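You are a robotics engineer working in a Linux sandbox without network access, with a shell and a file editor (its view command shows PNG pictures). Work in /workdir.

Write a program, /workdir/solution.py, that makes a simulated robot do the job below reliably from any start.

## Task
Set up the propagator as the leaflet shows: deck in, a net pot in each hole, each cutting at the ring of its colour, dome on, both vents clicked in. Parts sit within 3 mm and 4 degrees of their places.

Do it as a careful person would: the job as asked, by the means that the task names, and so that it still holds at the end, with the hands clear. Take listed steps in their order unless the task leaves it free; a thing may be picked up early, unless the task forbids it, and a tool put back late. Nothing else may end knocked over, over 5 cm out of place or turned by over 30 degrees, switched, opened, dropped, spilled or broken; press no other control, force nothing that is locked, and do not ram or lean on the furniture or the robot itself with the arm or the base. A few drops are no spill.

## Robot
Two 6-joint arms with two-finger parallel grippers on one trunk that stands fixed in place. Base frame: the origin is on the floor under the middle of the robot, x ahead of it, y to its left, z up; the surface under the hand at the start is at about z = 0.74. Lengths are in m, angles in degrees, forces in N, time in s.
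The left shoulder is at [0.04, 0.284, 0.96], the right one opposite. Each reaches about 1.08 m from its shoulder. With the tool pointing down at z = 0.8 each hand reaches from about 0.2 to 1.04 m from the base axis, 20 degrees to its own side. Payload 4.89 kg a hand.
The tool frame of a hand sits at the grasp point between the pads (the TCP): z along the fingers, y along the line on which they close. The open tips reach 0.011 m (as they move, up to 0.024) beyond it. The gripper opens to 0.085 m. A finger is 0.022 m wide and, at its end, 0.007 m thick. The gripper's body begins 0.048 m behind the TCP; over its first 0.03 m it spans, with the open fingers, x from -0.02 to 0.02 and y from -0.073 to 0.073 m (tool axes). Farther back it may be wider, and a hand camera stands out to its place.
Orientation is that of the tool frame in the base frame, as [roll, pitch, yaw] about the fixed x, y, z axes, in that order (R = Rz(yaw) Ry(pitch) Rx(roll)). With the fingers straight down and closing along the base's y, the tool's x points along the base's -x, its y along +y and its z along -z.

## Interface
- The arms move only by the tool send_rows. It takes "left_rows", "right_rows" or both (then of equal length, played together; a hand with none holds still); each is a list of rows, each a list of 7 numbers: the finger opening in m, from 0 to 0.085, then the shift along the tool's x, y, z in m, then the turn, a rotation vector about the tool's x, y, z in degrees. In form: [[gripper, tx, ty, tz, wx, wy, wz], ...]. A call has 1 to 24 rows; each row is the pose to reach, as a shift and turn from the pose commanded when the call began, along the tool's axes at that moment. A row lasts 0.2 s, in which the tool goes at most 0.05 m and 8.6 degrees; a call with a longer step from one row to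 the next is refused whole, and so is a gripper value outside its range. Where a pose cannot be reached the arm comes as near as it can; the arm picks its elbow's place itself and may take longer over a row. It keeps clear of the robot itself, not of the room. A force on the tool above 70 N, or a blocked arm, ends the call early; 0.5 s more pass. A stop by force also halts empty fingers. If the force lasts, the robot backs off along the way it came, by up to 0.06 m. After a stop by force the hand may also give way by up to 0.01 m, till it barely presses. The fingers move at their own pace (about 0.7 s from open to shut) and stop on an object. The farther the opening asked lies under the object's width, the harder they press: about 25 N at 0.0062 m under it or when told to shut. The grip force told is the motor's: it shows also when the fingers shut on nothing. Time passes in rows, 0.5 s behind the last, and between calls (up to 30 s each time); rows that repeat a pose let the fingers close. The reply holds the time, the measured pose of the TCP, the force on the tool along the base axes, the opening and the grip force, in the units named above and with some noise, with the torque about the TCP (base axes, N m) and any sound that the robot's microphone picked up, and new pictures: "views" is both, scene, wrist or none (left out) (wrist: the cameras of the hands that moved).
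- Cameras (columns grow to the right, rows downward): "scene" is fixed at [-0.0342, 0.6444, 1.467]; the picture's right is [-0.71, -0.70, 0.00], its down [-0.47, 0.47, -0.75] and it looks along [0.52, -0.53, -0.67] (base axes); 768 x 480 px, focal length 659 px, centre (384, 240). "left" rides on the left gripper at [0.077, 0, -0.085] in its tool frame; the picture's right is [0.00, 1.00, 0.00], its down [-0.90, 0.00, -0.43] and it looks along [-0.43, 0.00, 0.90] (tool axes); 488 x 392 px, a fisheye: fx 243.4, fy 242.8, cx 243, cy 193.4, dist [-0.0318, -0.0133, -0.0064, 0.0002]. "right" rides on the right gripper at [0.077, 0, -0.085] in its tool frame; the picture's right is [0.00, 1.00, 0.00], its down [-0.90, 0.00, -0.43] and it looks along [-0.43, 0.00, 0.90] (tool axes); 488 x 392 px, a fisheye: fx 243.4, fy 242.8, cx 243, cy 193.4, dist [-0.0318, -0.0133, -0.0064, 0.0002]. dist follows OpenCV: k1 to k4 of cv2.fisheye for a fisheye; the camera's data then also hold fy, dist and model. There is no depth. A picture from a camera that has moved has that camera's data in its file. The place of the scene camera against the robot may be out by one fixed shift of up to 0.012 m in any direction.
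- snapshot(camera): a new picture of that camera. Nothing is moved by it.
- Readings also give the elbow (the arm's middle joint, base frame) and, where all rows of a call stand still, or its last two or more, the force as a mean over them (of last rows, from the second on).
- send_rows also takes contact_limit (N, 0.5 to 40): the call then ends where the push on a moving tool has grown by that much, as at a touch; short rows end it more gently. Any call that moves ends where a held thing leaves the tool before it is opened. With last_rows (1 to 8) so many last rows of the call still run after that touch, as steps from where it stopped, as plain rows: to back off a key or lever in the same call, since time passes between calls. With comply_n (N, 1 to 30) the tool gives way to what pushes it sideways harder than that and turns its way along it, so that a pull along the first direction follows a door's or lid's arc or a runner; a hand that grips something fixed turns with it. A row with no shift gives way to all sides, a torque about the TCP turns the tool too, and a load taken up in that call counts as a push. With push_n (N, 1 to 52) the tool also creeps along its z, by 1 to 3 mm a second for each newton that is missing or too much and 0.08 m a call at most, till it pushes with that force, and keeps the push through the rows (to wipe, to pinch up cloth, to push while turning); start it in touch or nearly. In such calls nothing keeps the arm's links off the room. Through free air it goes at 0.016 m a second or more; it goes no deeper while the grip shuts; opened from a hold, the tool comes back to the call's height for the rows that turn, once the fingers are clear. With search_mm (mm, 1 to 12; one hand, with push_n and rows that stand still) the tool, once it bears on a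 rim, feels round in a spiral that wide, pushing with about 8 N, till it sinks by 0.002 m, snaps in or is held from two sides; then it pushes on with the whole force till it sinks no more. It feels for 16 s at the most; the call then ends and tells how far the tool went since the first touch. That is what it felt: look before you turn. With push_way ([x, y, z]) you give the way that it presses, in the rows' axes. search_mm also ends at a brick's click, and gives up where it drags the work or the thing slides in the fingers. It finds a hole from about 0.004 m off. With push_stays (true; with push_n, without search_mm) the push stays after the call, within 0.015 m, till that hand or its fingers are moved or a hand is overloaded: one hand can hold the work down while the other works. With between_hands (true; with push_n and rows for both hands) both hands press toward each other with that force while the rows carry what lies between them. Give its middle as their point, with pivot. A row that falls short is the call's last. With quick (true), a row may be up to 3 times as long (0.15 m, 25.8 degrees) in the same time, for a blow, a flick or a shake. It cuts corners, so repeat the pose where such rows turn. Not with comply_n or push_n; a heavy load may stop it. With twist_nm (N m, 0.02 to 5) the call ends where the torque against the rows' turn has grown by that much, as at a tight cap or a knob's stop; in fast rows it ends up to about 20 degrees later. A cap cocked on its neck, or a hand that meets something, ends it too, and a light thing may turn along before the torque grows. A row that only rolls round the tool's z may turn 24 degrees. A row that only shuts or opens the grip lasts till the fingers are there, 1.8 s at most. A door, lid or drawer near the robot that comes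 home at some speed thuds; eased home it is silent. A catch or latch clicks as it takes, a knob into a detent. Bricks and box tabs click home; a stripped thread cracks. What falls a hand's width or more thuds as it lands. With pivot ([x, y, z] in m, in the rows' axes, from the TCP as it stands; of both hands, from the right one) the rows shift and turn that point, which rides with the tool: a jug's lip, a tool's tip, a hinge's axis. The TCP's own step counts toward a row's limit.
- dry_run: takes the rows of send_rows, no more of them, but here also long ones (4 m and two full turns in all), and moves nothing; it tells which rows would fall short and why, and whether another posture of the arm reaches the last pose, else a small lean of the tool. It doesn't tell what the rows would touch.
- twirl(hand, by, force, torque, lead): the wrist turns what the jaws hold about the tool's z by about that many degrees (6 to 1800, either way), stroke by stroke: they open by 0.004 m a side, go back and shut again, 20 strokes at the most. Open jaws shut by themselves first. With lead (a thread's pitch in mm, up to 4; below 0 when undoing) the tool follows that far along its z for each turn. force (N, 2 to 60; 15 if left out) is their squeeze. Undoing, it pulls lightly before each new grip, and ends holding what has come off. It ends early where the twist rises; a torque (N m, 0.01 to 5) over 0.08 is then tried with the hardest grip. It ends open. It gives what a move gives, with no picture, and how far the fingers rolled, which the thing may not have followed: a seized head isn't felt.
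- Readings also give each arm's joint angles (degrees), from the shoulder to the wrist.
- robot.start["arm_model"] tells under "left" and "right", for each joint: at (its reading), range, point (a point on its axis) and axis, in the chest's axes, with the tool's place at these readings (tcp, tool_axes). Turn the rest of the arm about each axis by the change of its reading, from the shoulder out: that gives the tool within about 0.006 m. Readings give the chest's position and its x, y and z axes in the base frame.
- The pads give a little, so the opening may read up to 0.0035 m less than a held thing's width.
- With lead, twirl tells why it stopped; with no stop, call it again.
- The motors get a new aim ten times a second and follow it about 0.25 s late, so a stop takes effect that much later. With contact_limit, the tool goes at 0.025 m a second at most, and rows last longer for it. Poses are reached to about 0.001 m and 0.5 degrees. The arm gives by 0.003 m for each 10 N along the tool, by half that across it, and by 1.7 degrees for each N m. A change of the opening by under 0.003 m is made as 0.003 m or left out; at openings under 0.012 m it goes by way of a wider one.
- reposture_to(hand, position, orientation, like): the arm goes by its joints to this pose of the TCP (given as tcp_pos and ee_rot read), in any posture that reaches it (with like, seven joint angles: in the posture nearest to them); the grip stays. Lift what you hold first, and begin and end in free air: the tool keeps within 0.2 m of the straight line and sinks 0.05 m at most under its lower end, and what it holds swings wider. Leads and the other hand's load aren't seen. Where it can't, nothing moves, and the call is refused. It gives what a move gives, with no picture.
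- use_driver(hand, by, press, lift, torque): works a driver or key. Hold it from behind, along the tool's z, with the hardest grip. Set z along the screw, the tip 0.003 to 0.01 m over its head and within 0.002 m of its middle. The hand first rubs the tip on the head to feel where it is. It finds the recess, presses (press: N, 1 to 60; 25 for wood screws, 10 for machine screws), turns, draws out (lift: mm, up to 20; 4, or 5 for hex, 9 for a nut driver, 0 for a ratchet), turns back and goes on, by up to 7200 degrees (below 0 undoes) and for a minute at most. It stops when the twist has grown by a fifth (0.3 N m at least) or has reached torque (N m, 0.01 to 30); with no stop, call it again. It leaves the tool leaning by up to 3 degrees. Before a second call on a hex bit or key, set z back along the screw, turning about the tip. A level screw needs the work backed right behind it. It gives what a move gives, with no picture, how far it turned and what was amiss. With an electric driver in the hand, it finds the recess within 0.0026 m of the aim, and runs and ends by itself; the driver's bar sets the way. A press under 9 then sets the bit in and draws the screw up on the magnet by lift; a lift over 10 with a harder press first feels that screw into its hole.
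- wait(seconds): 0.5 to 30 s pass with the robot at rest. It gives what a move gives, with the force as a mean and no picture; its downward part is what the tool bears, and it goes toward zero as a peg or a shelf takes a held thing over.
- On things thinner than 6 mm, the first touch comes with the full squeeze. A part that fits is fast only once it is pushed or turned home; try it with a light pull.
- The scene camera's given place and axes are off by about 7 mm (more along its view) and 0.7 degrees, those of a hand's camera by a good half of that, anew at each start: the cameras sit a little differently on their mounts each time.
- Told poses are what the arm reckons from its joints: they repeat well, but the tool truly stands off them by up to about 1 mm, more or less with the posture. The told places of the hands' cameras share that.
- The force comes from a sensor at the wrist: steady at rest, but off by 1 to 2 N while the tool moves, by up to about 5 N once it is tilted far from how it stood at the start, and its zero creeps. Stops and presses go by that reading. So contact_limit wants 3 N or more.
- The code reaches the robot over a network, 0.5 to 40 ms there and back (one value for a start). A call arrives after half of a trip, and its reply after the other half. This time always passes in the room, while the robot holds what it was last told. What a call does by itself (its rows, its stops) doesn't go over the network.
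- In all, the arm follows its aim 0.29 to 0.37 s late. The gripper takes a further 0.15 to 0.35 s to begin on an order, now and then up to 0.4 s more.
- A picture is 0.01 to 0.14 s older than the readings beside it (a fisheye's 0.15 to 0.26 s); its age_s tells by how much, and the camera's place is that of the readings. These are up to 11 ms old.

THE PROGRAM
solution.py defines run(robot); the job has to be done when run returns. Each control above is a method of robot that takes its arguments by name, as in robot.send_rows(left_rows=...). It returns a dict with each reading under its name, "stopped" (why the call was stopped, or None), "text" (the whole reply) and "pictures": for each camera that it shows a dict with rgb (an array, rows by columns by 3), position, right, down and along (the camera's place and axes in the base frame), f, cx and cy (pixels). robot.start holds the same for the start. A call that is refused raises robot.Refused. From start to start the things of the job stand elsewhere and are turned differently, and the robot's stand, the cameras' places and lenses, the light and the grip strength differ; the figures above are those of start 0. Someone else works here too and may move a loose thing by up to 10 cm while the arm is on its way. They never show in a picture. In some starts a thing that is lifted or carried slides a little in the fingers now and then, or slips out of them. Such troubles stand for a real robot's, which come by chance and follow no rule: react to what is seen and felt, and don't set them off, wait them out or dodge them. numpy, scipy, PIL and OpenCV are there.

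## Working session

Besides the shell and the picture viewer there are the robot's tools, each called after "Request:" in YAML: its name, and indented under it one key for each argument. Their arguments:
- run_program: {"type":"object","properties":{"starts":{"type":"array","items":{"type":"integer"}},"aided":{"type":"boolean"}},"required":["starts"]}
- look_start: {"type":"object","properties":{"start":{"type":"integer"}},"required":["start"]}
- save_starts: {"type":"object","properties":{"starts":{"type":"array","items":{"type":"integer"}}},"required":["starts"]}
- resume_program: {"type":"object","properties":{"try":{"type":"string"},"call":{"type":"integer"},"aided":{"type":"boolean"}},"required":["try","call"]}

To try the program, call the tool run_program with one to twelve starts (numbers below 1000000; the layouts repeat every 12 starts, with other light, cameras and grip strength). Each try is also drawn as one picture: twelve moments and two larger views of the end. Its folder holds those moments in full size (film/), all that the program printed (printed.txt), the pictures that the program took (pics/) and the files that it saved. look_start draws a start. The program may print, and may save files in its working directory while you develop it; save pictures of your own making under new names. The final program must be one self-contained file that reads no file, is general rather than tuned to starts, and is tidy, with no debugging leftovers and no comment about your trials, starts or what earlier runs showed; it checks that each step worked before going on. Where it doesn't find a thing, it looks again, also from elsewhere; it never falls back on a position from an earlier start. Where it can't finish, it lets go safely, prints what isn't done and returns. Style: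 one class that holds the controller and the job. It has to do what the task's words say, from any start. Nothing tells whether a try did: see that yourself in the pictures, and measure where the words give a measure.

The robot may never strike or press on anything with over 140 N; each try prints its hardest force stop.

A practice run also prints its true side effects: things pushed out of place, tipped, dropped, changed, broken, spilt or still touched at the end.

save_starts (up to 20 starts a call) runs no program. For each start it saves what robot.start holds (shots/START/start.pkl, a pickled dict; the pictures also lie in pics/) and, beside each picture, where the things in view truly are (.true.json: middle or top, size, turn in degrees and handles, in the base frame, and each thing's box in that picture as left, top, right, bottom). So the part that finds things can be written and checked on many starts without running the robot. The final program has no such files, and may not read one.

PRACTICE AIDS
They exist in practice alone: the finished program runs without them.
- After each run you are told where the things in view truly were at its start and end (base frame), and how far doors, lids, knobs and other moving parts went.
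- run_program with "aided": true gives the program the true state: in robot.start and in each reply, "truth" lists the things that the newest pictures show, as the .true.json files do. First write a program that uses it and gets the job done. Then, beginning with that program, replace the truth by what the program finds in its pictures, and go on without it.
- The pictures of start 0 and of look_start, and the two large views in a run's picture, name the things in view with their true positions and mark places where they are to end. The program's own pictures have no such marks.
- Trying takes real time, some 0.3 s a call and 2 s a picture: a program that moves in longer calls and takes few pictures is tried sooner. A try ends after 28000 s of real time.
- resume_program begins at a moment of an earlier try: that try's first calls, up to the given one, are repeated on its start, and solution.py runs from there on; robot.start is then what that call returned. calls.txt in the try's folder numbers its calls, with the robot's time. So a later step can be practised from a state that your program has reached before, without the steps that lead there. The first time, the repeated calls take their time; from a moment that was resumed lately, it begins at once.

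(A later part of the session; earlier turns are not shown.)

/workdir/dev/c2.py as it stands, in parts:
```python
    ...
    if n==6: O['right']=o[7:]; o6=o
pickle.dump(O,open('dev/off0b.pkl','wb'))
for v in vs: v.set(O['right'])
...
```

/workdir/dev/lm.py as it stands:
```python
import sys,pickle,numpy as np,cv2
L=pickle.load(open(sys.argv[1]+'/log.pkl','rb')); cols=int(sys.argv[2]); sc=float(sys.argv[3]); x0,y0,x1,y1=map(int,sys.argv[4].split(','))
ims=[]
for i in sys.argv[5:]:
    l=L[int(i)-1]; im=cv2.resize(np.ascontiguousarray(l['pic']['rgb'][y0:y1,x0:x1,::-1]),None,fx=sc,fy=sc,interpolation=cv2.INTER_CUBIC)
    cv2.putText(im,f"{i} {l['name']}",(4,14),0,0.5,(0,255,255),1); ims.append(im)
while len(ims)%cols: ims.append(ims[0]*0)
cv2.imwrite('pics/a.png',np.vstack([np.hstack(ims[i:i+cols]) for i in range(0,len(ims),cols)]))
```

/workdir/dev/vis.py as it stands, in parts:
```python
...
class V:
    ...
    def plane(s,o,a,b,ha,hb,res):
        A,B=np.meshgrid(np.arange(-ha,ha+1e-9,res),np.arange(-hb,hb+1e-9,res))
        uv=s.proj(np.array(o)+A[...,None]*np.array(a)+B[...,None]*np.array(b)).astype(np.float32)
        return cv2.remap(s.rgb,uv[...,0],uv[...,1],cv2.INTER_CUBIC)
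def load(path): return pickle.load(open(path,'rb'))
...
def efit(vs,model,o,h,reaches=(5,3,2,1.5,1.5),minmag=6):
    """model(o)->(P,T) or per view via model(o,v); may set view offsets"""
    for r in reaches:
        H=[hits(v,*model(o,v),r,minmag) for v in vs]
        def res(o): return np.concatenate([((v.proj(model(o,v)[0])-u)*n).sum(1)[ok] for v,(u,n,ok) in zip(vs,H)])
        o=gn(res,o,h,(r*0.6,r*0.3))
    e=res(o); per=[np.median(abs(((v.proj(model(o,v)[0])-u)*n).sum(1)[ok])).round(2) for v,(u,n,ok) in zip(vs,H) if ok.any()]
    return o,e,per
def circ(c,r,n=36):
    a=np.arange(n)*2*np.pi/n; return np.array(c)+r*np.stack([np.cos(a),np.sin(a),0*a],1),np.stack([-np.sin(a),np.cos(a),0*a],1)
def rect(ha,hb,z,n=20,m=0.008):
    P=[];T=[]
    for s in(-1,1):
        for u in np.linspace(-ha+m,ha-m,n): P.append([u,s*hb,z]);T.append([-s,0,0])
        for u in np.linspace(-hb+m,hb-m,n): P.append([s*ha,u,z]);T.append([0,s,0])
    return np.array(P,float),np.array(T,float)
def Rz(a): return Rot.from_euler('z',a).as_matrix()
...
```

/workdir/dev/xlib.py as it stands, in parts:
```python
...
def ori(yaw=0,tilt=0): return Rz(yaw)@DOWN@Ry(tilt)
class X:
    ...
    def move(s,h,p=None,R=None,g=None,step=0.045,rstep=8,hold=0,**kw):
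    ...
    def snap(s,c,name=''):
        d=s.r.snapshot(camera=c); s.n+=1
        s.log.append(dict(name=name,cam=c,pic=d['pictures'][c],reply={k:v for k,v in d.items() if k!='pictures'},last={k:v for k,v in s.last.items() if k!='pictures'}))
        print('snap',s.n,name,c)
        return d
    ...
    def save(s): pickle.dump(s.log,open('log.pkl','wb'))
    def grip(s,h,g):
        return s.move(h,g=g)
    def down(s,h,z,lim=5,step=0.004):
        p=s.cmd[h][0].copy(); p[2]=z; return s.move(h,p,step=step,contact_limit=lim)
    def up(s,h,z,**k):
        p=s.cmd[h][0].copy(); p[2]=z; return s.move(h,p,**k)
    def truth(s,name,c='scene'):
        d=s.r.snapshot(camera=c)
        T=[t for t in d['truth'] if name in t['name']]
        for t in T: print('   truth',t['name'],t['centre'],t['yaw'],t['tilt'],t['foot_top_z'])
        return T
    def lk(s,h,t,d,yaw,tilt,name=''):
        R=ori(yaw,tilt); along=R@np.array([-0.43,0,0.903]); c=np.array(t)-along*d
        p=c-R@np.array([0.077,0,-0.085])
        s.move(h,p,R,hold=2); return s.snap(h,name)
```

View /workdir/pics/a.png

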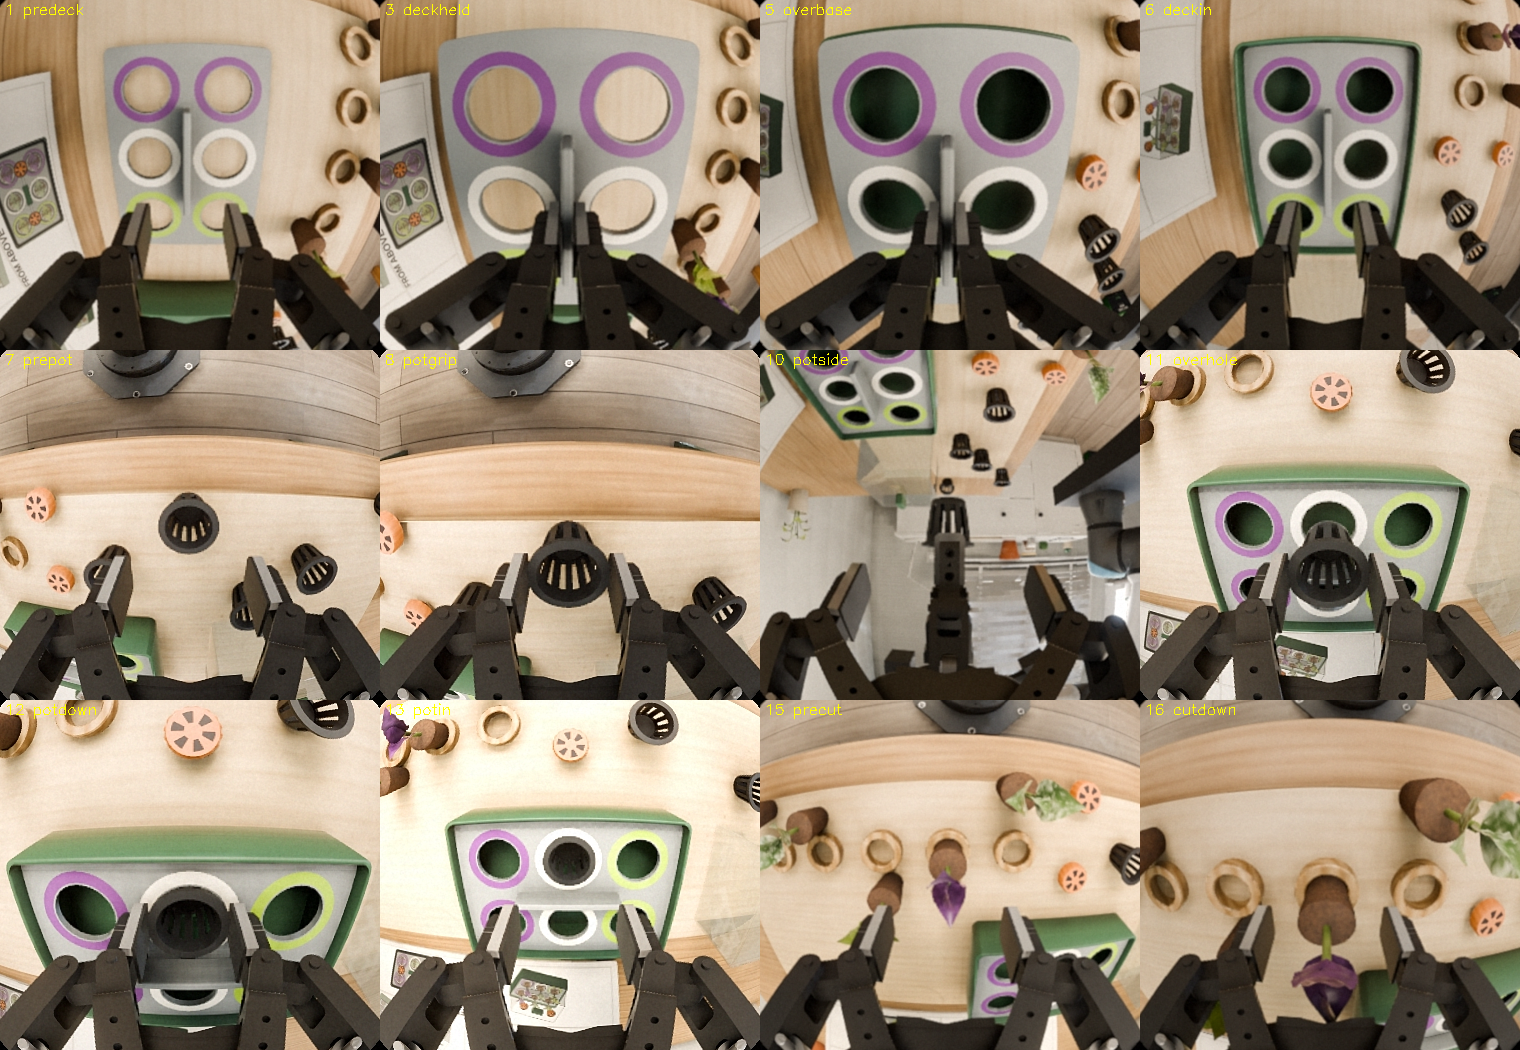

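```bash
cd /workdir; cat > dev/e4.py <<'E'
def run(robot):
    x=X(robot); r='right'; l='left'
    x.move(l,[0.5,0.45,1.1])
    # lime cutting at the right end, seen from the right and from the near side
    C=[0.404,-0.374,0.80]
    x.move(r,[0.404,-0.5,1.0],ori(90),g=0.085)
    x.lk(r,C,0.2,90,-35,'cut1')
    x.move(r,[0.404,-0.5,0.95],ori(90))
    x.move(r,[0.5,-0.45,0.95],ori(150))
    x.lk(r,C,0.2,150,-35,'cut2')
    x.move(r,[0.5,-0.45,0.95],ori(150))
    x.move(r,[0.404,-0.374,0.95],ori(0))
    x.lk(r,[0.404,-0.374,0.85],0.15,0,25,'cuttop')
    x.move(r,[0.5,-0.3,1.0],ori(0))
    # vent
    x.move(l,[0.46,0.042,0.86],ori(0),g=0.05,hold=2); x.snap(l,'prevent')
    x.down(l,0.783); x.snap(l,'ventdown'); x.grip(l,0.026); x.snap(l,'ventgrip')
    x.up(l,0.9,hold=1)
    x.move(l,[0.45,0.05,1.0],ori(90,0),hold=1)
    x.move(r,[0.45,-0.2,1.0],ori(90,0),g=0.085)
    x.lk(r,[0.45,0.05,0.97],0.16,90,-64,'ventside')
    x.move(r,[0.45,-0.1,1.0],ori(90,-64))
    x.move(l,[0.45,0.05,1.0],ori(90,-40),hold=1)
    x.lk(r,[0.45,0.06,0.98],0.17,90,-64,'ventside')
    x.move(r,[0.45,-0.2,1.0],ori(90,-64))
    x.move(l,[0.45,0.05,1.0],ori(0,0),hold=1)
    x.lk(r,[0.45,0.05,1.05],0.3,90,-64,'hand')
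    x.move(l,[0.45,0.05,1.0],ori(90,0),hold=1);  x.snap(r,'hand')
    x.move(l,[0.45,0.05,1.0],ori(-90,0),hold=1);  x.snap(r,'hand')
    x.save()
E
cat dev/xlib.py dev/e4.py > solution.py
```

```text
(no output)
```

Request:
run_program:
  starts: [0]
  aided: true

```text
start 0: the program ran to its end; ended at 63 s after 37 calls; force stops 1, the hardest at 73 N; side effects: pr vent0 is still touched; picture: runs/007_start0/film.png
truly, at the start (base frame, m): green propagator base middle [0.59, 0.04, 0.777], turned -90.0 degrees; grey cell deck middle [0.595, -0.225, 0.762], turned -90.0 degrees; black net pot middle [0.507, 0.5, 0.758], turned -10.0 degrees; lime cutting middle [0.47, -0.146, 0.801], turned 83.0 degrees; black net pot middle [0.372, 0.397, 0.768], turned 83.0 degrees; lime cutting middle [0.404, -0.374, 0.801], turned -53.0 degrees; black net pot middle [0.435, 0.299, 0.768], turned -90.0 degrees; marbled cutting middle [0.374, -0.035, 0.801], turned -93.0 degrees; black net pot middle [0.479, 0.241, 0.768], turned -88.0 degrees; marbled cutting middle [0.398, -0.219, 0.801], turned 133.0 degrees; black net pot middle [0.384, 0.18, 0.768], turned 91.0 degrees; purple cutting middle [0.435, -0.089, 0.801], turned 0.0 degrees; black net pot middle [0.435, 0.11, 0.768], turned -90.0 degrees; purple cutting middle [0.381, -0.288, 0.801], turned -73.0 degrees; clear propagator dome middle [0.595, 0.305, 0.809], turned -90.0 degrees; orange air vent middle [0.46, 0.042, 0.758], turned -90.0 degrees
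truly, at the end (base frame, m): green propagator base middle [0.59, 0.04, 0.777], turned -90.0 degrees; grey cell deck middle [0.595, -0.225, 0.762], turned -90.0 degrees; black net pot middle [0.507, 0.5, 0.758], turned -10.0 degrees; lime cutting middle [0.47, -0.146, 0.801], turned 83.0 degrees; black net pot middle [0.372, 0.397, 0.768], turned 83.0 degrees; lime cutting middle [0.404, -0.374, 0.801], turned -53.0 degrees; black net pot middle [0.435, 0.299, 0.768], turned -90.0 degrees; marbled cutting middle [0.374, -0.035, 0.801], turned -93.0 degrees; black net pot middle [0.479, 0.241, 0.768], turned -88.0 degrees; marbled cutting middle [0.398, -0.219, 0.801], turned 133.0 degrees; black net pot middle [0.384, 0.18, 0.768], turned 91.0 degrees; purple cutting middle [0.435, -0.089, 0.801], turned 0.0 degrees; black net pot middle [0.435, 0.11, 0.768], turned -90.0 degrees; purple cutting middle [0.381, -0.288, 0.801], turned -73.0 degrees; clear propagator dome middle [0.595, 0.305, 0.809], turned -90.0 degrees; orange air vent middle [0.452, 0.068, 0.973], turned 180.0 degrees
nap 2 cut2 right
right t 14.6 at [ 0.4997 -0.4498  0.95  ] err [-0.3  0.2  0. ] [-0.  -0.1 -0.1] F [0.0, 0.2, -0.1] w 0.0851 0.1
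right t 19.1 at [ 0.4034 -0.3738  0.9496] err [-0.6  0.2 -0.4] [-0.1 -0.1  0.1] F [0.3, 0.2, 0.2] w 0.0851 0.0
right t 20.9 at [ 0.437  -0.3738  0.8898] err [ 0.4  0.2 -0.6] [ 0.   0.2 -0. ] F [0.0, -1.7, 0.3] w 0.0851 0.1
snap 3 cuttop right
right t 22.4 at [ 0.5    -0.2992  1.0001] err [0.  0.8 0.1] [-0.   0.1 -0. ] F [-0.3, -0.2, -0.7] w 0.0851 0.1
left t 25.6 at [0.4595 0.0427 0.8603] err [-0.5  0.7  0.3] [ 0.  -0.1 -0. ] F [0.0, 1.1, 0.7] w 0.0505 0.1
snap 4 prevent left
left t 30.3 at [0.46   0.0421 0.7827] err [ 0.   0.1 -0.3] [ 0.  -0.1 -0. ] F [0.1, 0.7, 0.1] w 0.0505 0.0
snap 5 ventdown left
left t 31.8 at [0.46   0.042  0.7828] err [ 0.   0.  -0.2] [ 0.  -0.1 -0. ] F [0.0, 0.7, 0.2] w 0.032 18.3
snap 6 ventgrip left
left t 33.3 at [0.4594 0.0424 0.9001] err [-0.6  0.4  0.1] [ 0.  -0.1 -0. ] F [0.4, 0.1, -0.2] w 0.032 18.4
left t 36.5 at [0.4494 0.0501 0.9998] err [-0.6  0.1 -0.2] [-0.1 -0.3 -0. ] F [0.0, 0.3, -0.3] w 0.032 18.6
right t 39.6 at [ 0.4499 -0.1999  0.9998] err [-0.1  0.1 -0.2] [0.1 0.1 0.1] F [1.2, 0.1, 0.4] w 0.0851 0.1
right t 42.2 at [ 4.4990e-01 -2.0000e-04  1.0027e+00] err [-0.1 -0.3 -0.7] [-0.13 -0.    0.13] F [2.2, 0.3, -0.2] w 0.0851 0.1
snap 7 ventside right
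right t 43.5 at [ 0.45   -0.1     0.9997] err [ 0.   0.  -0.3] [-0.04 -0.2   0.17] F [1.5, 0.7, -1.3] w 0.0851 0.0
left t 45.4 at [0.4501 0.0498 1.0003] err [ 0.1 -0.2  0.3] [ 0.07 -0.2  -0.15] F [-1.7, 0.4, 0.1] w 0.032 18.6
STOPPED stopped in row 5 (left hand): the force on the tool passed its limit at 73 N (the readings are from after the stop) (hand on the other arm); the commanded pose is now the measured one
right t 46.9 at [ 0.4534 -0.0208  1.0111] err [  3.4 -20.9  -2.4] [-0.04 -0.91  0.59] F [1.8, -1.9, 0.3] w 0.0851 0.0
snap 8 ventside right
right t 48.4 at [ 0.4492 -0.1994  1.0022] err [-0.8  0.6  2.2] [ 0.49 -0.1   0.04] F [1.2, 1.1, -1.2] w 0.0851 0.0
left t 51.8 at [0.4522 0.07   0.9976] err [ 2.2 20.  -2.4] [2.7  0.01 0.3 ] F [0.1, 0.2, 0.1] w 0.032 18.3
right t 53.4 at [ 0.4483 -0.1395  1.0863] err [-1.7  0.4  1.5] [0.29 0.1  0.04] F [2.2, 0.6, -1.3] w 0.0851 0.1
snap 9 hand right
left t 56.7 at [0.4523 0.0703 0.9974] err [ 2.3 20.3 -2.6] [0.1 2.8 0.1] F [0.0, -0.2, 0.0] w 0.032 17.8
snap 10 hand right
left t 62.9 at [0.4525 0.07   0.9975] err [ 2.5 20.  -2.5] [ 0.  -2.8  0.2] F [0.3, -0.5, 0.9] w 0.032 18.2
snap 11 hand right
```

```bash
cd /workdir; python3 - <<'E'
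import sys; sys.path.insert(0,'dev')
from vis import *
L=load('runs/007_start0/log.pkl'); O=load('dev/off0b.pkl')
vs=[V(l['pic'],O[l['cam']]) for l in L]
def side(v,c,ha,hb,res):
    d=np.array(c)-v.p; d[2]=0; d/=np.linalg.norm(d); a=np.cross(d,[0,0,1]); im=v.plane(c,a,[0,0,-1],ha,hb,res).copy()
    for z in np.arange(np.ceil((c[2]-hb)*100)/100,c[2]+hb,0.01):
        y=int((c[2]+hb-z)/res); cv2.line(im,(0,y),(12,y),(255,0,0)); cv2.putText(im,f'{z:.2f}',(14,y+4),0,0.4,(255,0,0))
    for u in np.arange(-int(ha*100),int(ha*100)+1):
        x=int((ha+u*0.01)/res); cv2.line(im,(x,0),(x,10 if u else 25),(255,0,0))
    return im
ims=[side(vs[0],[0.404,-0.374,0.80],0.04,0.06,0.0002),side(vs[1],[0.404,-0.374,0.80],0.04,0.06,0.0002),vs[2].plane([0.404,-0.374,0.845],[0,-1,0],[-1,0,0],0.04,0.06,0.0002),side(vs[6],[0.4494,0.05,0.98],0.04,0.06,0.0002)]
cv2.imwrite('pics/a.png',np.hstack(ims)[...,::-1])
ims=[side(vs[8],[0.4522,0.07,1.08],0.13,0.13,0.0005),side(vs[9],[0.4522,0.07,1.08],0.13,0.13,0.0005),side(vs[10],[0.4522,0.07,1.08],0.13,0.13,0.0005)]
cv2.imwrite('pics/b.png',np.hstack(ims)[...,::-1])
E
```

```text
(no output)
```

View /workdir/pics/a.png

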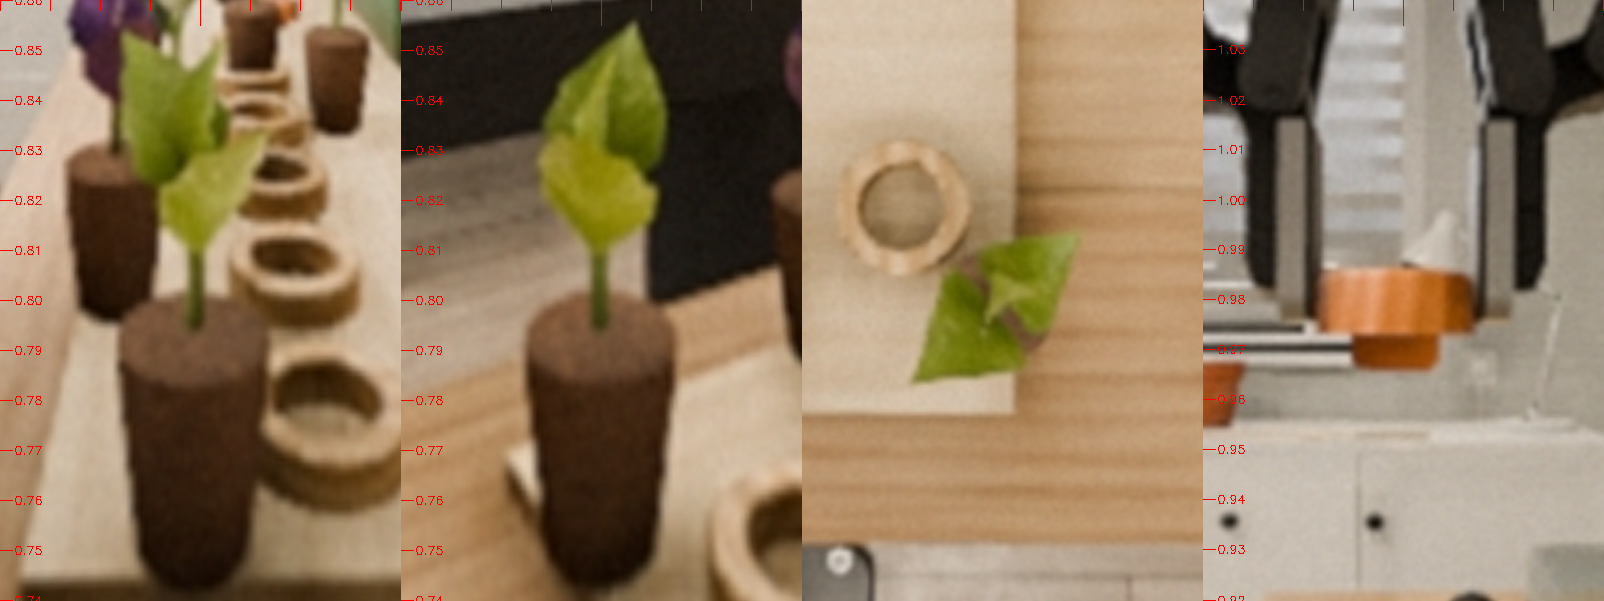

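View /workdir/pics/b.png

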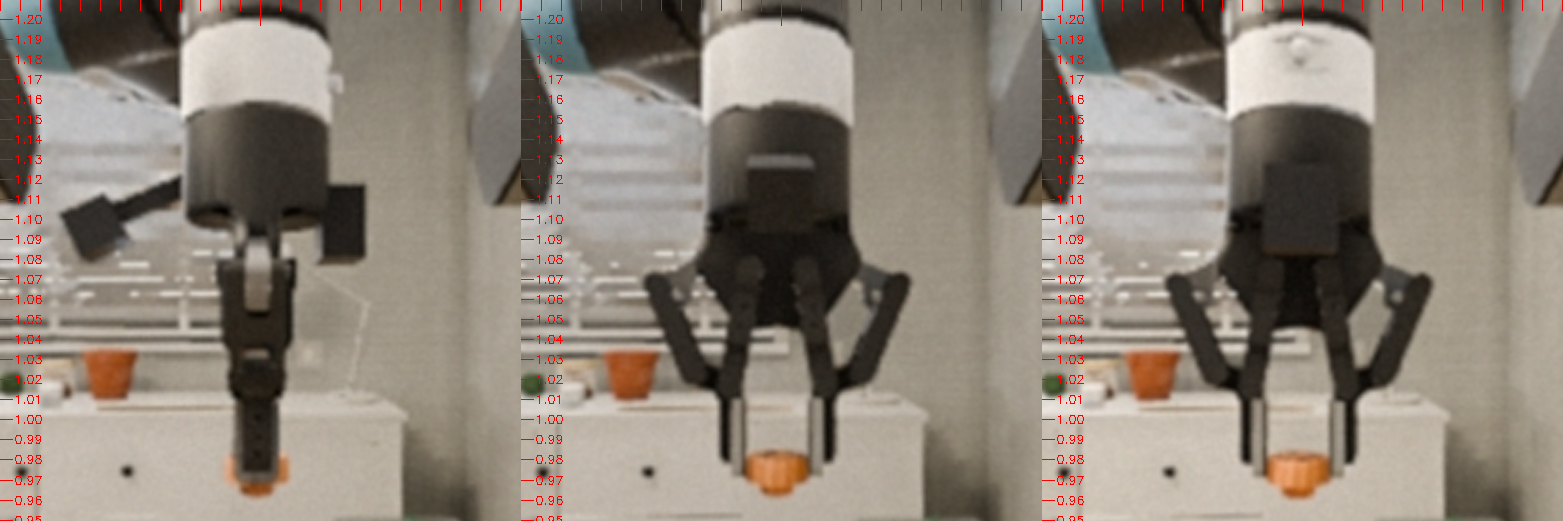

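```bash
cd /workdir; cat > dev/e5.py <<'E'
def run(robot):
    x=X(robot); r='right'; l='left'
    x.move(l,[0.5,0.45,1.1])
    x.move(r,[0.594,-0.2242,0.82],ori(90),g=0.04)
    x.down(r,0.782); x.grip(r,0.0)
    x.up(r,0.86); x.move(r,[0.589,0.0405,0.86]); x.up(r,0.835)
    d=x.down(r,0.80); x.grip(r,0.03); x.up(r,0.9)
    x.move(r,[0.6,-0.225,0.95],ori(0))
    for P,H in (([0.384,0.18],[0.557,0.04]),([0.435,0.11],[0.557,-0.02]),([0.435,0.299],[0.623,-0.02]),([0.479,0.241],[0.623,0.1])):
        x.move(l,P+[0.9],ori(0),g=0.06); x.up(l,0.803); x.grip(l,0.038); x.up(l,0.9); x.move(l,H+[0.9]); x.up(l,0.83); x.down(l,0.81); x.grip(l,0.05); x.up(l,0.9)
    x.move(l,[0.5,0.35,1.0],g=0.085)
    for P,yaw,H,n in (([0.435,-0.089],0,[0.557,-0.02],'purple'),([0.47,-0.146],0,[0.623,0.1],'lime'),([0.381,-0.288],-28,[0.623,-0.02],'purple')):
        print('-----',n)
        x.move(r,P+[0.92],ori(yaw),g=0.06); x.up(r,0.87,hold=1); x.snap(r,'pre')
        x.down(r,0.8085,3); x.snap(r,'down'); x.grip(r,0.023); x.snap(r,'grip'); x.truth(n)
        x.up(r,0.92,hold=1); x.snap(r,'held');  x.truth(n)
        x.move(r,H+[0.92],ori(0)); x.up(r,0.87); x.down(r,0.81,3); x.snap(r,'in'); x.truth(n); x.grip(r,0.045); x.up(r,0.92,hold=1); x.snap(r,'left'); x.truth(n)
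    x.move(r,[0.5,-0.3,1.0],g=0.085)
    print('---- dome')
    x.move(l,[0.595,0.305,0.95],ori(90),g=0.05,hold=1); x.snap(l,'predome'); x.down(l,0.877); x.grip(l,0.0); x.snap(l,'domegrip')
    x.up(l,1.02,hold=1); x.snap(l,'domeheld'); x.move(l,[0.59,0.04,1.02],hold=1); x.snap(l,'domeover'); x.up(l,0.945,hold=1); x.snap(l,'domeover'); x.down(l,0.91,5); x.grip(l,0.04); x.up(l,1.0,hold=1); x.snap(l,'domeon'); x.truth('dome')
    x.lk(l,[0.59,0.04,0.9],0.2,90,25,'domeon'); x.lk(l,[0.59,0.04,0.9],0.2,0,25,'domeon'); x.lk(l,[0.59,0.1,0.9],0.15,0,0,'domeon')
    x.save()
E
cat dev/xlib.py dev/e5.py > solution.py
```

```text
(no output)
```

Request:
run_program:
  starts: [0]
  aided: true

```text
start 0: the program ran to its end; ended at 166 s after 131 calls; force stops 0; side effects: none; picture: runs/008_start0/film.png
truly, at the start (base frame, m): green propagator base middle [0.59, 0.04, 0.777], turned -90.0 degrees; grey cell deck middle [0.595, -0.225, 0.762], turned -90.0 degrees; black net pot middle [0.507, 0.5, 0.758], turned -10.0 degrees; lime cutting middle [0.47, -0.146, 0.801], turned 83.0 degrees; black net pot middle [0.372, 0.397, 0.768], turned 83.0 degrees; lime cutting middle [0.404, -0.374, 0.801], turned -53.0 degrees; black net pot middle [0.435, 0.299, 0.768], turned -90.0 degrees; marbled cutting middle [0.374, -0.035, 0.801], turned -93.0 degrees; black net pot middle [0.479, 0.241, 0.768], turned -88.0 degrees; marbled cutting middle [0.398, -0.219, 0.801], turned 133.0 degrees; black net pot middle [0.384, 0.18, 0.768], turned 91.0 degrees; purple cutting middle [0.435, -0.089, 0.801], turned 0.0 degrees; black net pot middle [0.435, 0.11, 0.768], turned -90.0 degrees; purple cutting middle [0.381, -0.288, 0.801], turned -73.0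 degrees; clear propagator dome middle [0.595, 0.305, 0.809], turned -90.0 degrees; orange air vent middle [0.46, 0.042, 0.758], turned -90.0 degrees
truly, at the end (base frame, m): green propagator base middle [0.59, 0.04, 0.777], turned -90.0 degrees; grey cell deck middle [0.591, 0.04, 0.804], turned -90.0 degrees; black net pot middle [0.507, 0.5, 0.758], turned -10.0 degrees; lime cutting middle [0.661, 0.072, 0.808], turned 93.0 degrees; black net pot middle [0.372, 0.397, 0.768], turned 83.0 degrees; lime cutting middle [0.404, -0.374, 0.801], turned -53.0 degrees; black net pot middle [0.624, -0.02, 0.779], turned -90.0 degrees; marbled cutting middle [0.374, -0.035, 0.801], turned -93.0 degrees; black net pot middle [0.623, 0.1, 0.779], turned -88.0 degrees; marbled cutting middle [0.399, -0.219, 0.801], turned 137.0 degrees; black net pot middle [0.559, 0.04, 0.779], turned 92.0 degrees; purple cutting middle [0.557, -0.021, 0.816], turned -46.0 degrees; black net pot middle [0.557, -0.021, 0.779], turned -101.0 degrees; purple cutting middle [0.624, -0.02, 0.816], turned -44.0 degrees; clear propagator dome middle [0.594, 0.04, 0.863], turned -90.0 degrees; orange air vent middle [0.46, 0.042, 0.758], turned -90.0 degrees
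t [ 0.6227 -0.0201  0.8256] err [-0.3 -0.1 15.6] [ 0.3 -0.1  0.3] F [0.4, -0.1, 1.9] w 0.0307 24.4
snap 17 in right
   truth purple cutting [0.557, -0.021, 0.816] -46.0 0 [0.764, 0.868]
   truth purple cutting [0.624, -0.021, 0.816] -45.0 0 [0.764, 0.868]
right t 135.8 at [ 0.6226 -0.0201  0.8255] err [-0.1  0.  -0.1] [0. 0. 0.] F [0.2, -0.3, 0.9] w 0.0452 0.1
right t 137.3 at [ 0.6226 -0.0203  0.9199] err [-0.1 -0.2 -0.1] [-0.  -0.1  0. ] F [0.0, 0.4, 0.2] w 0.0452 0.1
snap 18 left right
   truth purple cutting [0.557, -0.021, 0.816] -46.0 0 [0.764, 0.868]
   truth purple cutting [0.624, -0.02, 0.816] -44.0 0 [0.764, 0.868]
right t 139.6 at [ 0.5006 -0.3007  0.9991] err [ 0.6 -0.7 -0.9] [-0.2 -0.1  0. ] F [0.0, 0.4, -0.2] w 0.0851 0.1
---- dome
left t 142.9 at [0.5941 0.304  0.9491] err [-0.9 -1.  -0.9] [ 0.1  0.3 -0.1] F [-0.5, -0.3, 0.5] w 0.0502 0.0
snap 19 predome left
left t 147.4 at [0.5947 0.3047 0.8765] err [-0.3 -0.3 -0.5] [ 0.1  0.3 -0. ] F [0.7, -0.1, 0.9] w 0.0502 0.0
left t 149.0 at [0.5947 0.3046 0.8766] err [-0.3 -0.4 -0.4] [-0.2  0.1  0. ] F [0.6, -0.1, 1.2] w 0.0139 25.1
snap 20 domegrip left
left t 150.7 at [0.5936 0.3046 1.0191] err [-1.4 -0.4 -0.9] [-0. -0. -0.] F [0.3, -0.1, -1.2] w 0.0139 24.8
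snap 21 domeheld left
left t 152.8 at [0.5888 0.0394 1.0186] err [-1.2 -0.6 -1.4] [-0. -0. -0.] F [0.3, 0.6, -0.2] w 0.0139 24.4
snap 22 domeover left
left t 154.1 at [0.5891 0.04   0.9446] err [-0.9  0.  -0.4] [ 0.1 -0.  -0. ] F [0.4, -0.3, 0.0] w 0.0139 24.4
snap 23 domeover left
STOPPED stopped in row 5 (left hand): the force on the tool changed by as much as was asked; the commanded pose now lies on the row's line, as far along as the tool got
left t 155.7 at [0.5898 0.0395 0.9354] err [-0.2 -0.5 25.4] [ 0.8 -0.3  0. ] F [0.8, -0.1, 0.6] w 0.0145 25.1
left t 157.1 at [0.5892 0.0392 0.9344] err [-0.6 -0.3 -1. ] [-0.7  0.2 -0. ] F [0.5, 0.5, 0.5] w 0.0403 0.1
left t 158.3 at [0.5897 0.0401 0.9998] err [-0.1  0.6 -0.2] [-0.7  0.2 -0. ] F [0.1, 0.0, 0.3] w 0.0403 0.0
snap 24 domeon left
   truth clear propagator dome [0.594, 0.04, 0.863] -90.0 6 [0.796, 0.929]
left t 160.3 at [0.59   0.0723 0.9903] err [ 0.   0.1 -0.1] [-0.72  0.2  -0.18] F [0.7, -0.6, 0.3] w 0.0403 0.1
snap 25 domeon left
left t 163.8 at [0.6222 0.04   0.9892] err [-0.   0.  -1.2] [0.43 0.7  0.36] F [0.3, -0.7, 0.0] w 0.0403 0.0
snap 26 domeon left
left t 165.6 at [0.6019 0.1003 0.9495] err [-0.6  0.3 -1. ] [ 0.1  0.6 -0.2] F [-0.6, -0.1, 0.3] w 0.0403 0.2
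snap 27 domeon left
```

```bash
cd /workdir; sed -n '/----- purple/,/---- dome/p' runs/008_start0/printed.txt | grep -v "^snap" | cut -c1-150 | sed 's/STOPPED.*/STOP/' | awk '{$1=$1};1' | head -64; python3 dev/lm.py runs/008_start0 4 1.0 54,20,434,370 2 3 4 6 8 9 10 12 19 21 23 26
```

```text
----- purple
right t 77.2 at [ 0.4344 -0.0887 0.9193] err [-0.6 0.3 -0.7] [ 0.4 -0.4 -0.2] F [0.3, 0.0, 0.2] w 0.0601 0.1
right t 78.5 at [ 0.435 -0.0885 0.8696] err [ 0. 0.5 -0.4] [ 0.2 -0.3 -0.2] F [0.1, 0.1, 1.1] w 0.0601 0.0
right t 82.4 at [ 0.4356 -0.0885 0.8082] err [ 0.6 0.5 -0.3] [ 0.2 -0.3 -0.2] F [0.2, 0.1, 0.8] w 0.0601 0.0
right t 84.6 at [ 0.4356 -0.0885 0.8083] err [ 0.6 0.5 -0.2] [ 0.2 -0.3 -0.2] F [0.2, 0.0, 1.1] w 0.0307 24.3
truth purple cutting [0.435, -0.089, 0.801] 0.0 0 [0.749, 0.853]
truth purple cutting [0.381, -0.288, 0.801] -74.0 0 [0.749, 0.853]
right t 86.1 at [ 0.4349 -0.0889 0.9197] err [-0.1 0.1 -0.3] [ 0.2 -0.3 -0.2] F [0.2, 0.4, -0.4] w 0.0307 24.5
truth purple cutting [0.434, -0.089, 0.912] 0.0 0 [0.86, 0.965]
truth purple cutting [0.381, -0.288, 0.801] -74.0 0 [0.749, 0.853]
right t 87.6 at [ 0.5571 -0.0191 0.9199] err [ 0.1 0.9 -0.1] [ 0.2 -0.3 -0.2] F [-0.3, 0.7, 0.5] w 0.0307 23.9
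right t 88.7 at [ 0.5573 -0.0193 0.8698] err [ 0.3 0.7 -0.2] [ 0.2 -0.3 -0.2] F [0.4, 0.8, 0.5] w 0.0307 23.8
STOP
right t 91.9 at [ 0.5572 -0.0192 0.8235] err [ 0.2 0.8 13.5] [ 0.2 -0.3 -0.2] F [0.1, 0.5, 1.4] w 0.0307 24.6
truth purple cutting [0.557, -0.019, 0.816] 0.0 0 [0.764, 0.868]
truth purple cutting [0.381, -0.288, 0.801] -74.0 0 [0.749, 0.853]
right t 93.3 at [ 0.5571 -0.0193 0.8234] err [-0.1 -0.1 -0.1] [0. 0. 0.] F [-0.1, 0.4, 0.5] w 0.0455 0.1
right t 94.7 at [ 0.5569 -0.0193 0.9198] err [-0.3 -0.1 -0.2] [0. 0. 0.] F [0.1, 0.0, -0.3] w 0.0455 0.0
truth purple cutting [0.557, -0.019, 0.816] 0.0 0 [0.764, 0.868]
truth purple cutting [0.381, -0.288, 0.801] -74.0 0 [0.749, 0.853]
----- lime
right t 96.4 at [ 0.4697 -0.1463 0.9196] err [-0.3 -0.3 -0.4] [ 0.1 -0.4 -0.2] F [0.1, 0.8, 0.2] w 0.0604 0.1
right t 97.6 at [ 0.4697 -0.1467 0.8699] err [-0.3 -0.7 -0.1] [-0.2 0. -0.2] F [0.2, 0.5, 0.9] w 0.0604 0.0
right t 101.5 at [ 0.4704 -0.1462 0.8083] err [ 0.4 -0.2 -0.2] [-0.2 0. -0.2] F [-0.1, -0.3, 0.5] w 0.0604 0.0
right t 102.8 at [ 0.4705 -0.146 0.8088] err [0.5 0. 0.3] [-0.3 0. -0.2] F [0.0, 1.2, 1.9] w 0.0436 20.2
truth lime cutting [0.47, -0.144, 0.801] 82.0 3 [0.748, 0.855]
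truth lime cutting [0.404, -0.374, 0.801] -53.0 0 [0.749, 0.853]
right t 104.3 at [ 0.4697 -0.1464 0.92 ] err [-0.3 -0.4 0. ] [-0.2 0. -0.2] F [0.0, 0.4, -0.2] w 0.0436 20.1
truth lime cutting [0.469, -0.144, 0.913] 82.0 4 [0.859, 0.966]
truth lime cutting [0.404, -0.374, 0.801] -53.0 0 [0.749, 0.853]
right t 106.7 at [0.6229 0.0995 0.9193] err [-0.1 -0.5 -0.7] [-0.2 0. -0.2] F [0.2, -0.2, 0.0] w 0.0436 20.1
right t 107.7 at [0.6232 0.0995 0.8699] err [ 0.2 -0.5 -0.1] [-0.2 -0.1 -0.2] F [0.5, 0.4, 0.5] w 0.0436 19.9
STOP
right t 111.0 at [0.6233 0.0998 0.8239] err [ 0.3 -0.2 13.9] [-0.2 0. -0.2] F [0.4, 0.8, 1.7] w 0.0436 20.1
truth lime cutting [0.623, 0.102, 0.816] 82.0 3 [0.763, 0.87]
truth lime cutting [0.404, -0.374, 0.801] -53.0 0 [0.749, 0.853]
right t 112.6 at [0.6232 0.0998 0.8238] err [-0.1 0. -0.1] [0. 0. 0.] F [0.4, 0.6, 0.5] w 0.0455 0.0
right t 114.0 at [0.6228 0.0998 0.9202] err [-0.5 0. 0.2] [0. 0. 0.] F [0.8, 0.5, -0.4] w 0.0455 0.3
truth lime cutting [0.623, 0.102, 0.909] 82.0 2 [0.857, 0.962]
truth lime cutting [0.404, -0.374, 0.801] -53.0 0 [0.749, 0.853]
----- purple
right t 117.2 at [ 0.3793 -0.2863 0.9215] err [-1.7 1.7 1.5] [ 0.2 -0.1 0.1] F [0.1, 0.6, -0.1] w 0.0607 0.2
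right t 118.5 at [ 0.3789 -0.2871 0.8717] err [-2.1 0.9 1.7] [ 0.2 -0.1 0.1] F [0.3, 0.5, 0.2] w 0.0607 0.0
right t 122.3 at [ 0.3795 -0.287 0.8102] err [-1.5 1. 1.7] [ 0.2 -0.1 0.1] F [0.2, 0.3, 0.6] w 0.0607 0.1
right t 124.4 at [ 0.3795 -0.287 0.8103] err [-1.5 1. 1.8] [ 0.2 -0.1 0.1] F [0.1, 0.0, 0.6] w 0.0307 24.2
truth purple cutting [0.557, -0.021, 0.816] -46.0 0 [0.764, 0.868]
truth purple cutting [0.381, -0.288, 0.801] -73.0 0 [0.749, 0.853]
right t 126.0 at [ 0.3791 -0.2867 0.9217] err [-1.9 1.3 1.7] [ 0.2 -0.1 0.1] F [0.1, 0.2, -0.4] w 0.0307 24.2
truth purple cutting [0.557, -0.021, 0.816] -46.0 0 [0.764, 0.868]
truth purple cutting [0.38, -0.288, 0.913] -73.0 0 [0.86, 0.965]
right t 129.4 at [ 0.6221 -0.0198 0.9202] err [-0.9 0.2 0.2] [ 0.3 -0.1 0.3] F [0.4, 0.4, -0.2] w 0.0307 24.3
right t 131.3 at [ 0.6229 -0.0201 0.8706] err [-0.1 -0.1 0.6] [ 0.3 -0.1 0.3] F [0.6, 0.5, 0.8] w 0.0307 24.1
STOP
right t 134.5 at [ 0.6227 -0.0201 0.8256] err [-0.3 -0.1 15.6] [ 0.3 -0.1 0.3] F [0.4, -0.1, 1.9] w 0.0307 24.4
truth purple cutting [0.557, -0.021, 0.816] -46.0 0 [0.764, 0.868]
truth purple cutting [0.624, -0.021, 0.816] -45.0 0 [0.764, 0.868]
right t 135.8 at [ 0.6226 -0.0201 0.8255] err [-0.1 0. -0.1] [0. 0. 0.] F [0.2, -0.3, 0.9] w 0.0452 0.1
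right t 137.3 at [ 0.6226 -0.0203 0.9199] err [-0.1 -0.2 -0.1] [-0. -0.1 0. ] F [0.0, 0.4, 0.2] w 0.0452 0.1
truth purple cutting [0.557, -0.021, 0.816] -46.0 0 [0.764, 0.868]
truth purple cutting [0.624, -0.02, 0.816] -44.0 0 [0.764, 0.868]
right t 139.6 at [ 0.5006 -0.3007 0.9991] err [ 0.6 -0.7 -0.9] [-0.2 -0.1 0. ] F [0.0, 0.4, -0.2] w 0.0851 0.1
---- dome
```

View /workdir/pics/a.png

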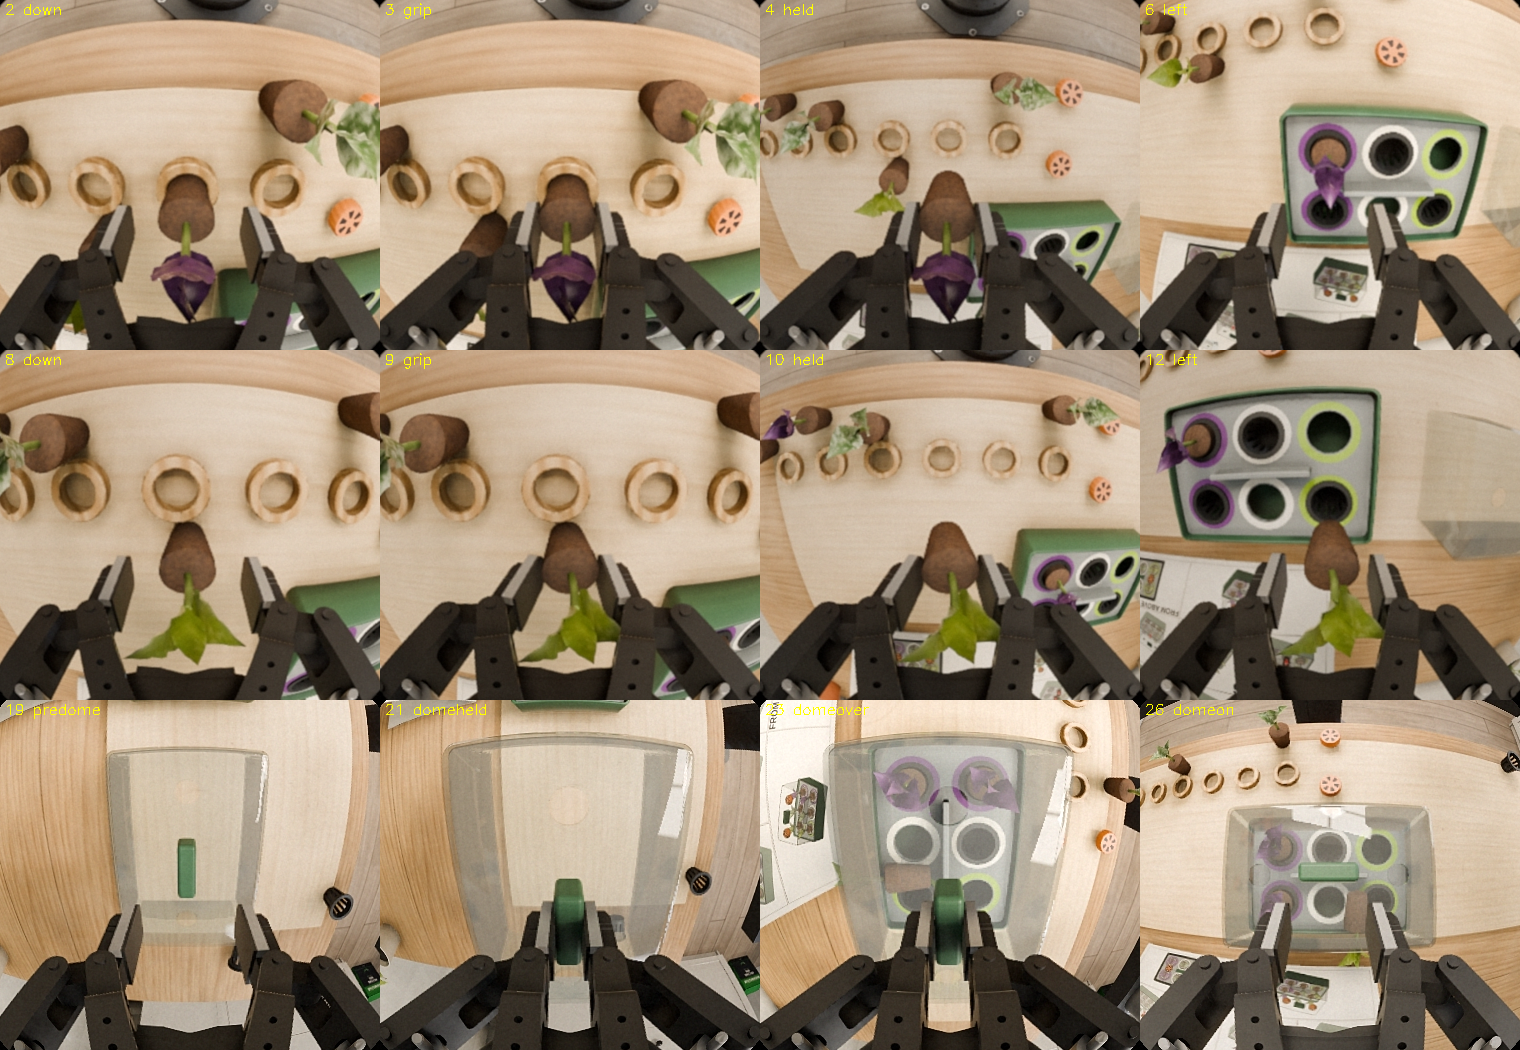

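```bash
cd /workdir; python3 - <<'E'
import sys; sys.path.insert(0,'dev')
from vis import *
np.set_printoptions(suppress=True,precision=4,linewidth=150)
O=load('dev/off0b.pkl')
L=load('runs/005_start0/log.pkl')
vs=[V(l['pic'],O[l['cam']]) for l in L if l['name']=='dome']
def m2(o,v):
    P,T=rect(o[4],o[5],0,m=0.004 if o[4]<0.05 else 0.01); R=Rz(o[3]); return P@R.T+o[:3],T@R.T
h=np.array([1e-5]*3+[1e-4,1e-5,1e-5])
for z in (0.845,0.85):
    o,e,per=efit(vs,m2,np.r_[0.595,0.305,z,-np.pi/2,0.098,0.068],h,(3,2,1.5,1.5),3); print('top',o,per)
o,e,per=efit(vs,m2,np.r_[0.595,0.305,0.749,-np.pi/2,0.098,0.068],h,(2,1.5,1.5),2); print('foot',o,per)
def m3(o,v): 
    a=circ([o[0],o[1]+o[3],o[2]],o[4]);b=circ([o[0],o[1]-o[3],o[2]],o[4]); return np.vstack([a[0],b[0]]),np.vstack([a[1],b[1]])
o,e,per=efit(vs,m3,np.r_[0.595,0.305,0.85,0.06,0.009],np.array([1e-5]*5),(3,2,1.5,1.5),2); print('holes',o,per)
L8=load('runs/008_start0/log.pkl'); v=V(L8[19]['pic'],O['left'])
ims=[w.plane([0.595,0.305,0.85],[0,-1,0],[-1,0,0],0.11,0.08,0.0003) for w in (vs[0],vs[3],vs[2],v)]
cv2.imwrite('pics/a.png',np.vstack([np.hstack(ims[:2]),np.hstack(ims[2:])])[...,::-1])
E
```

```text
top [ 0.595   0.3044  0.8424 -1.5748  0.0981  0.0682] [np.float64(0.29), np.float64(0.41), np.float64(0.74), np.float64(0.36), np.float64(0.16)]
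top [ 0.5949  0.3052  0.8526 -1.5672  0.0975  0.0672] [np.float64(0.69), np.float64(0.69), np.float64(0.36), np.float64(0.41), np.float64(0.39)]
foot [ 0.5951  0.3046  0.747  -1.5702  0.0981  0.0676] [np.float64(0.2), np.float64(0.18), np.float64(0.17), np.float64(0.22), np.float64(0.19)]
holes [0.5949 0.3048 0.8476 0.0581 0.0089] [np.float64(0.27), np.float64(0.6), np.float64(0.33), np.float64(0.37), np.float64(0.57)]
```

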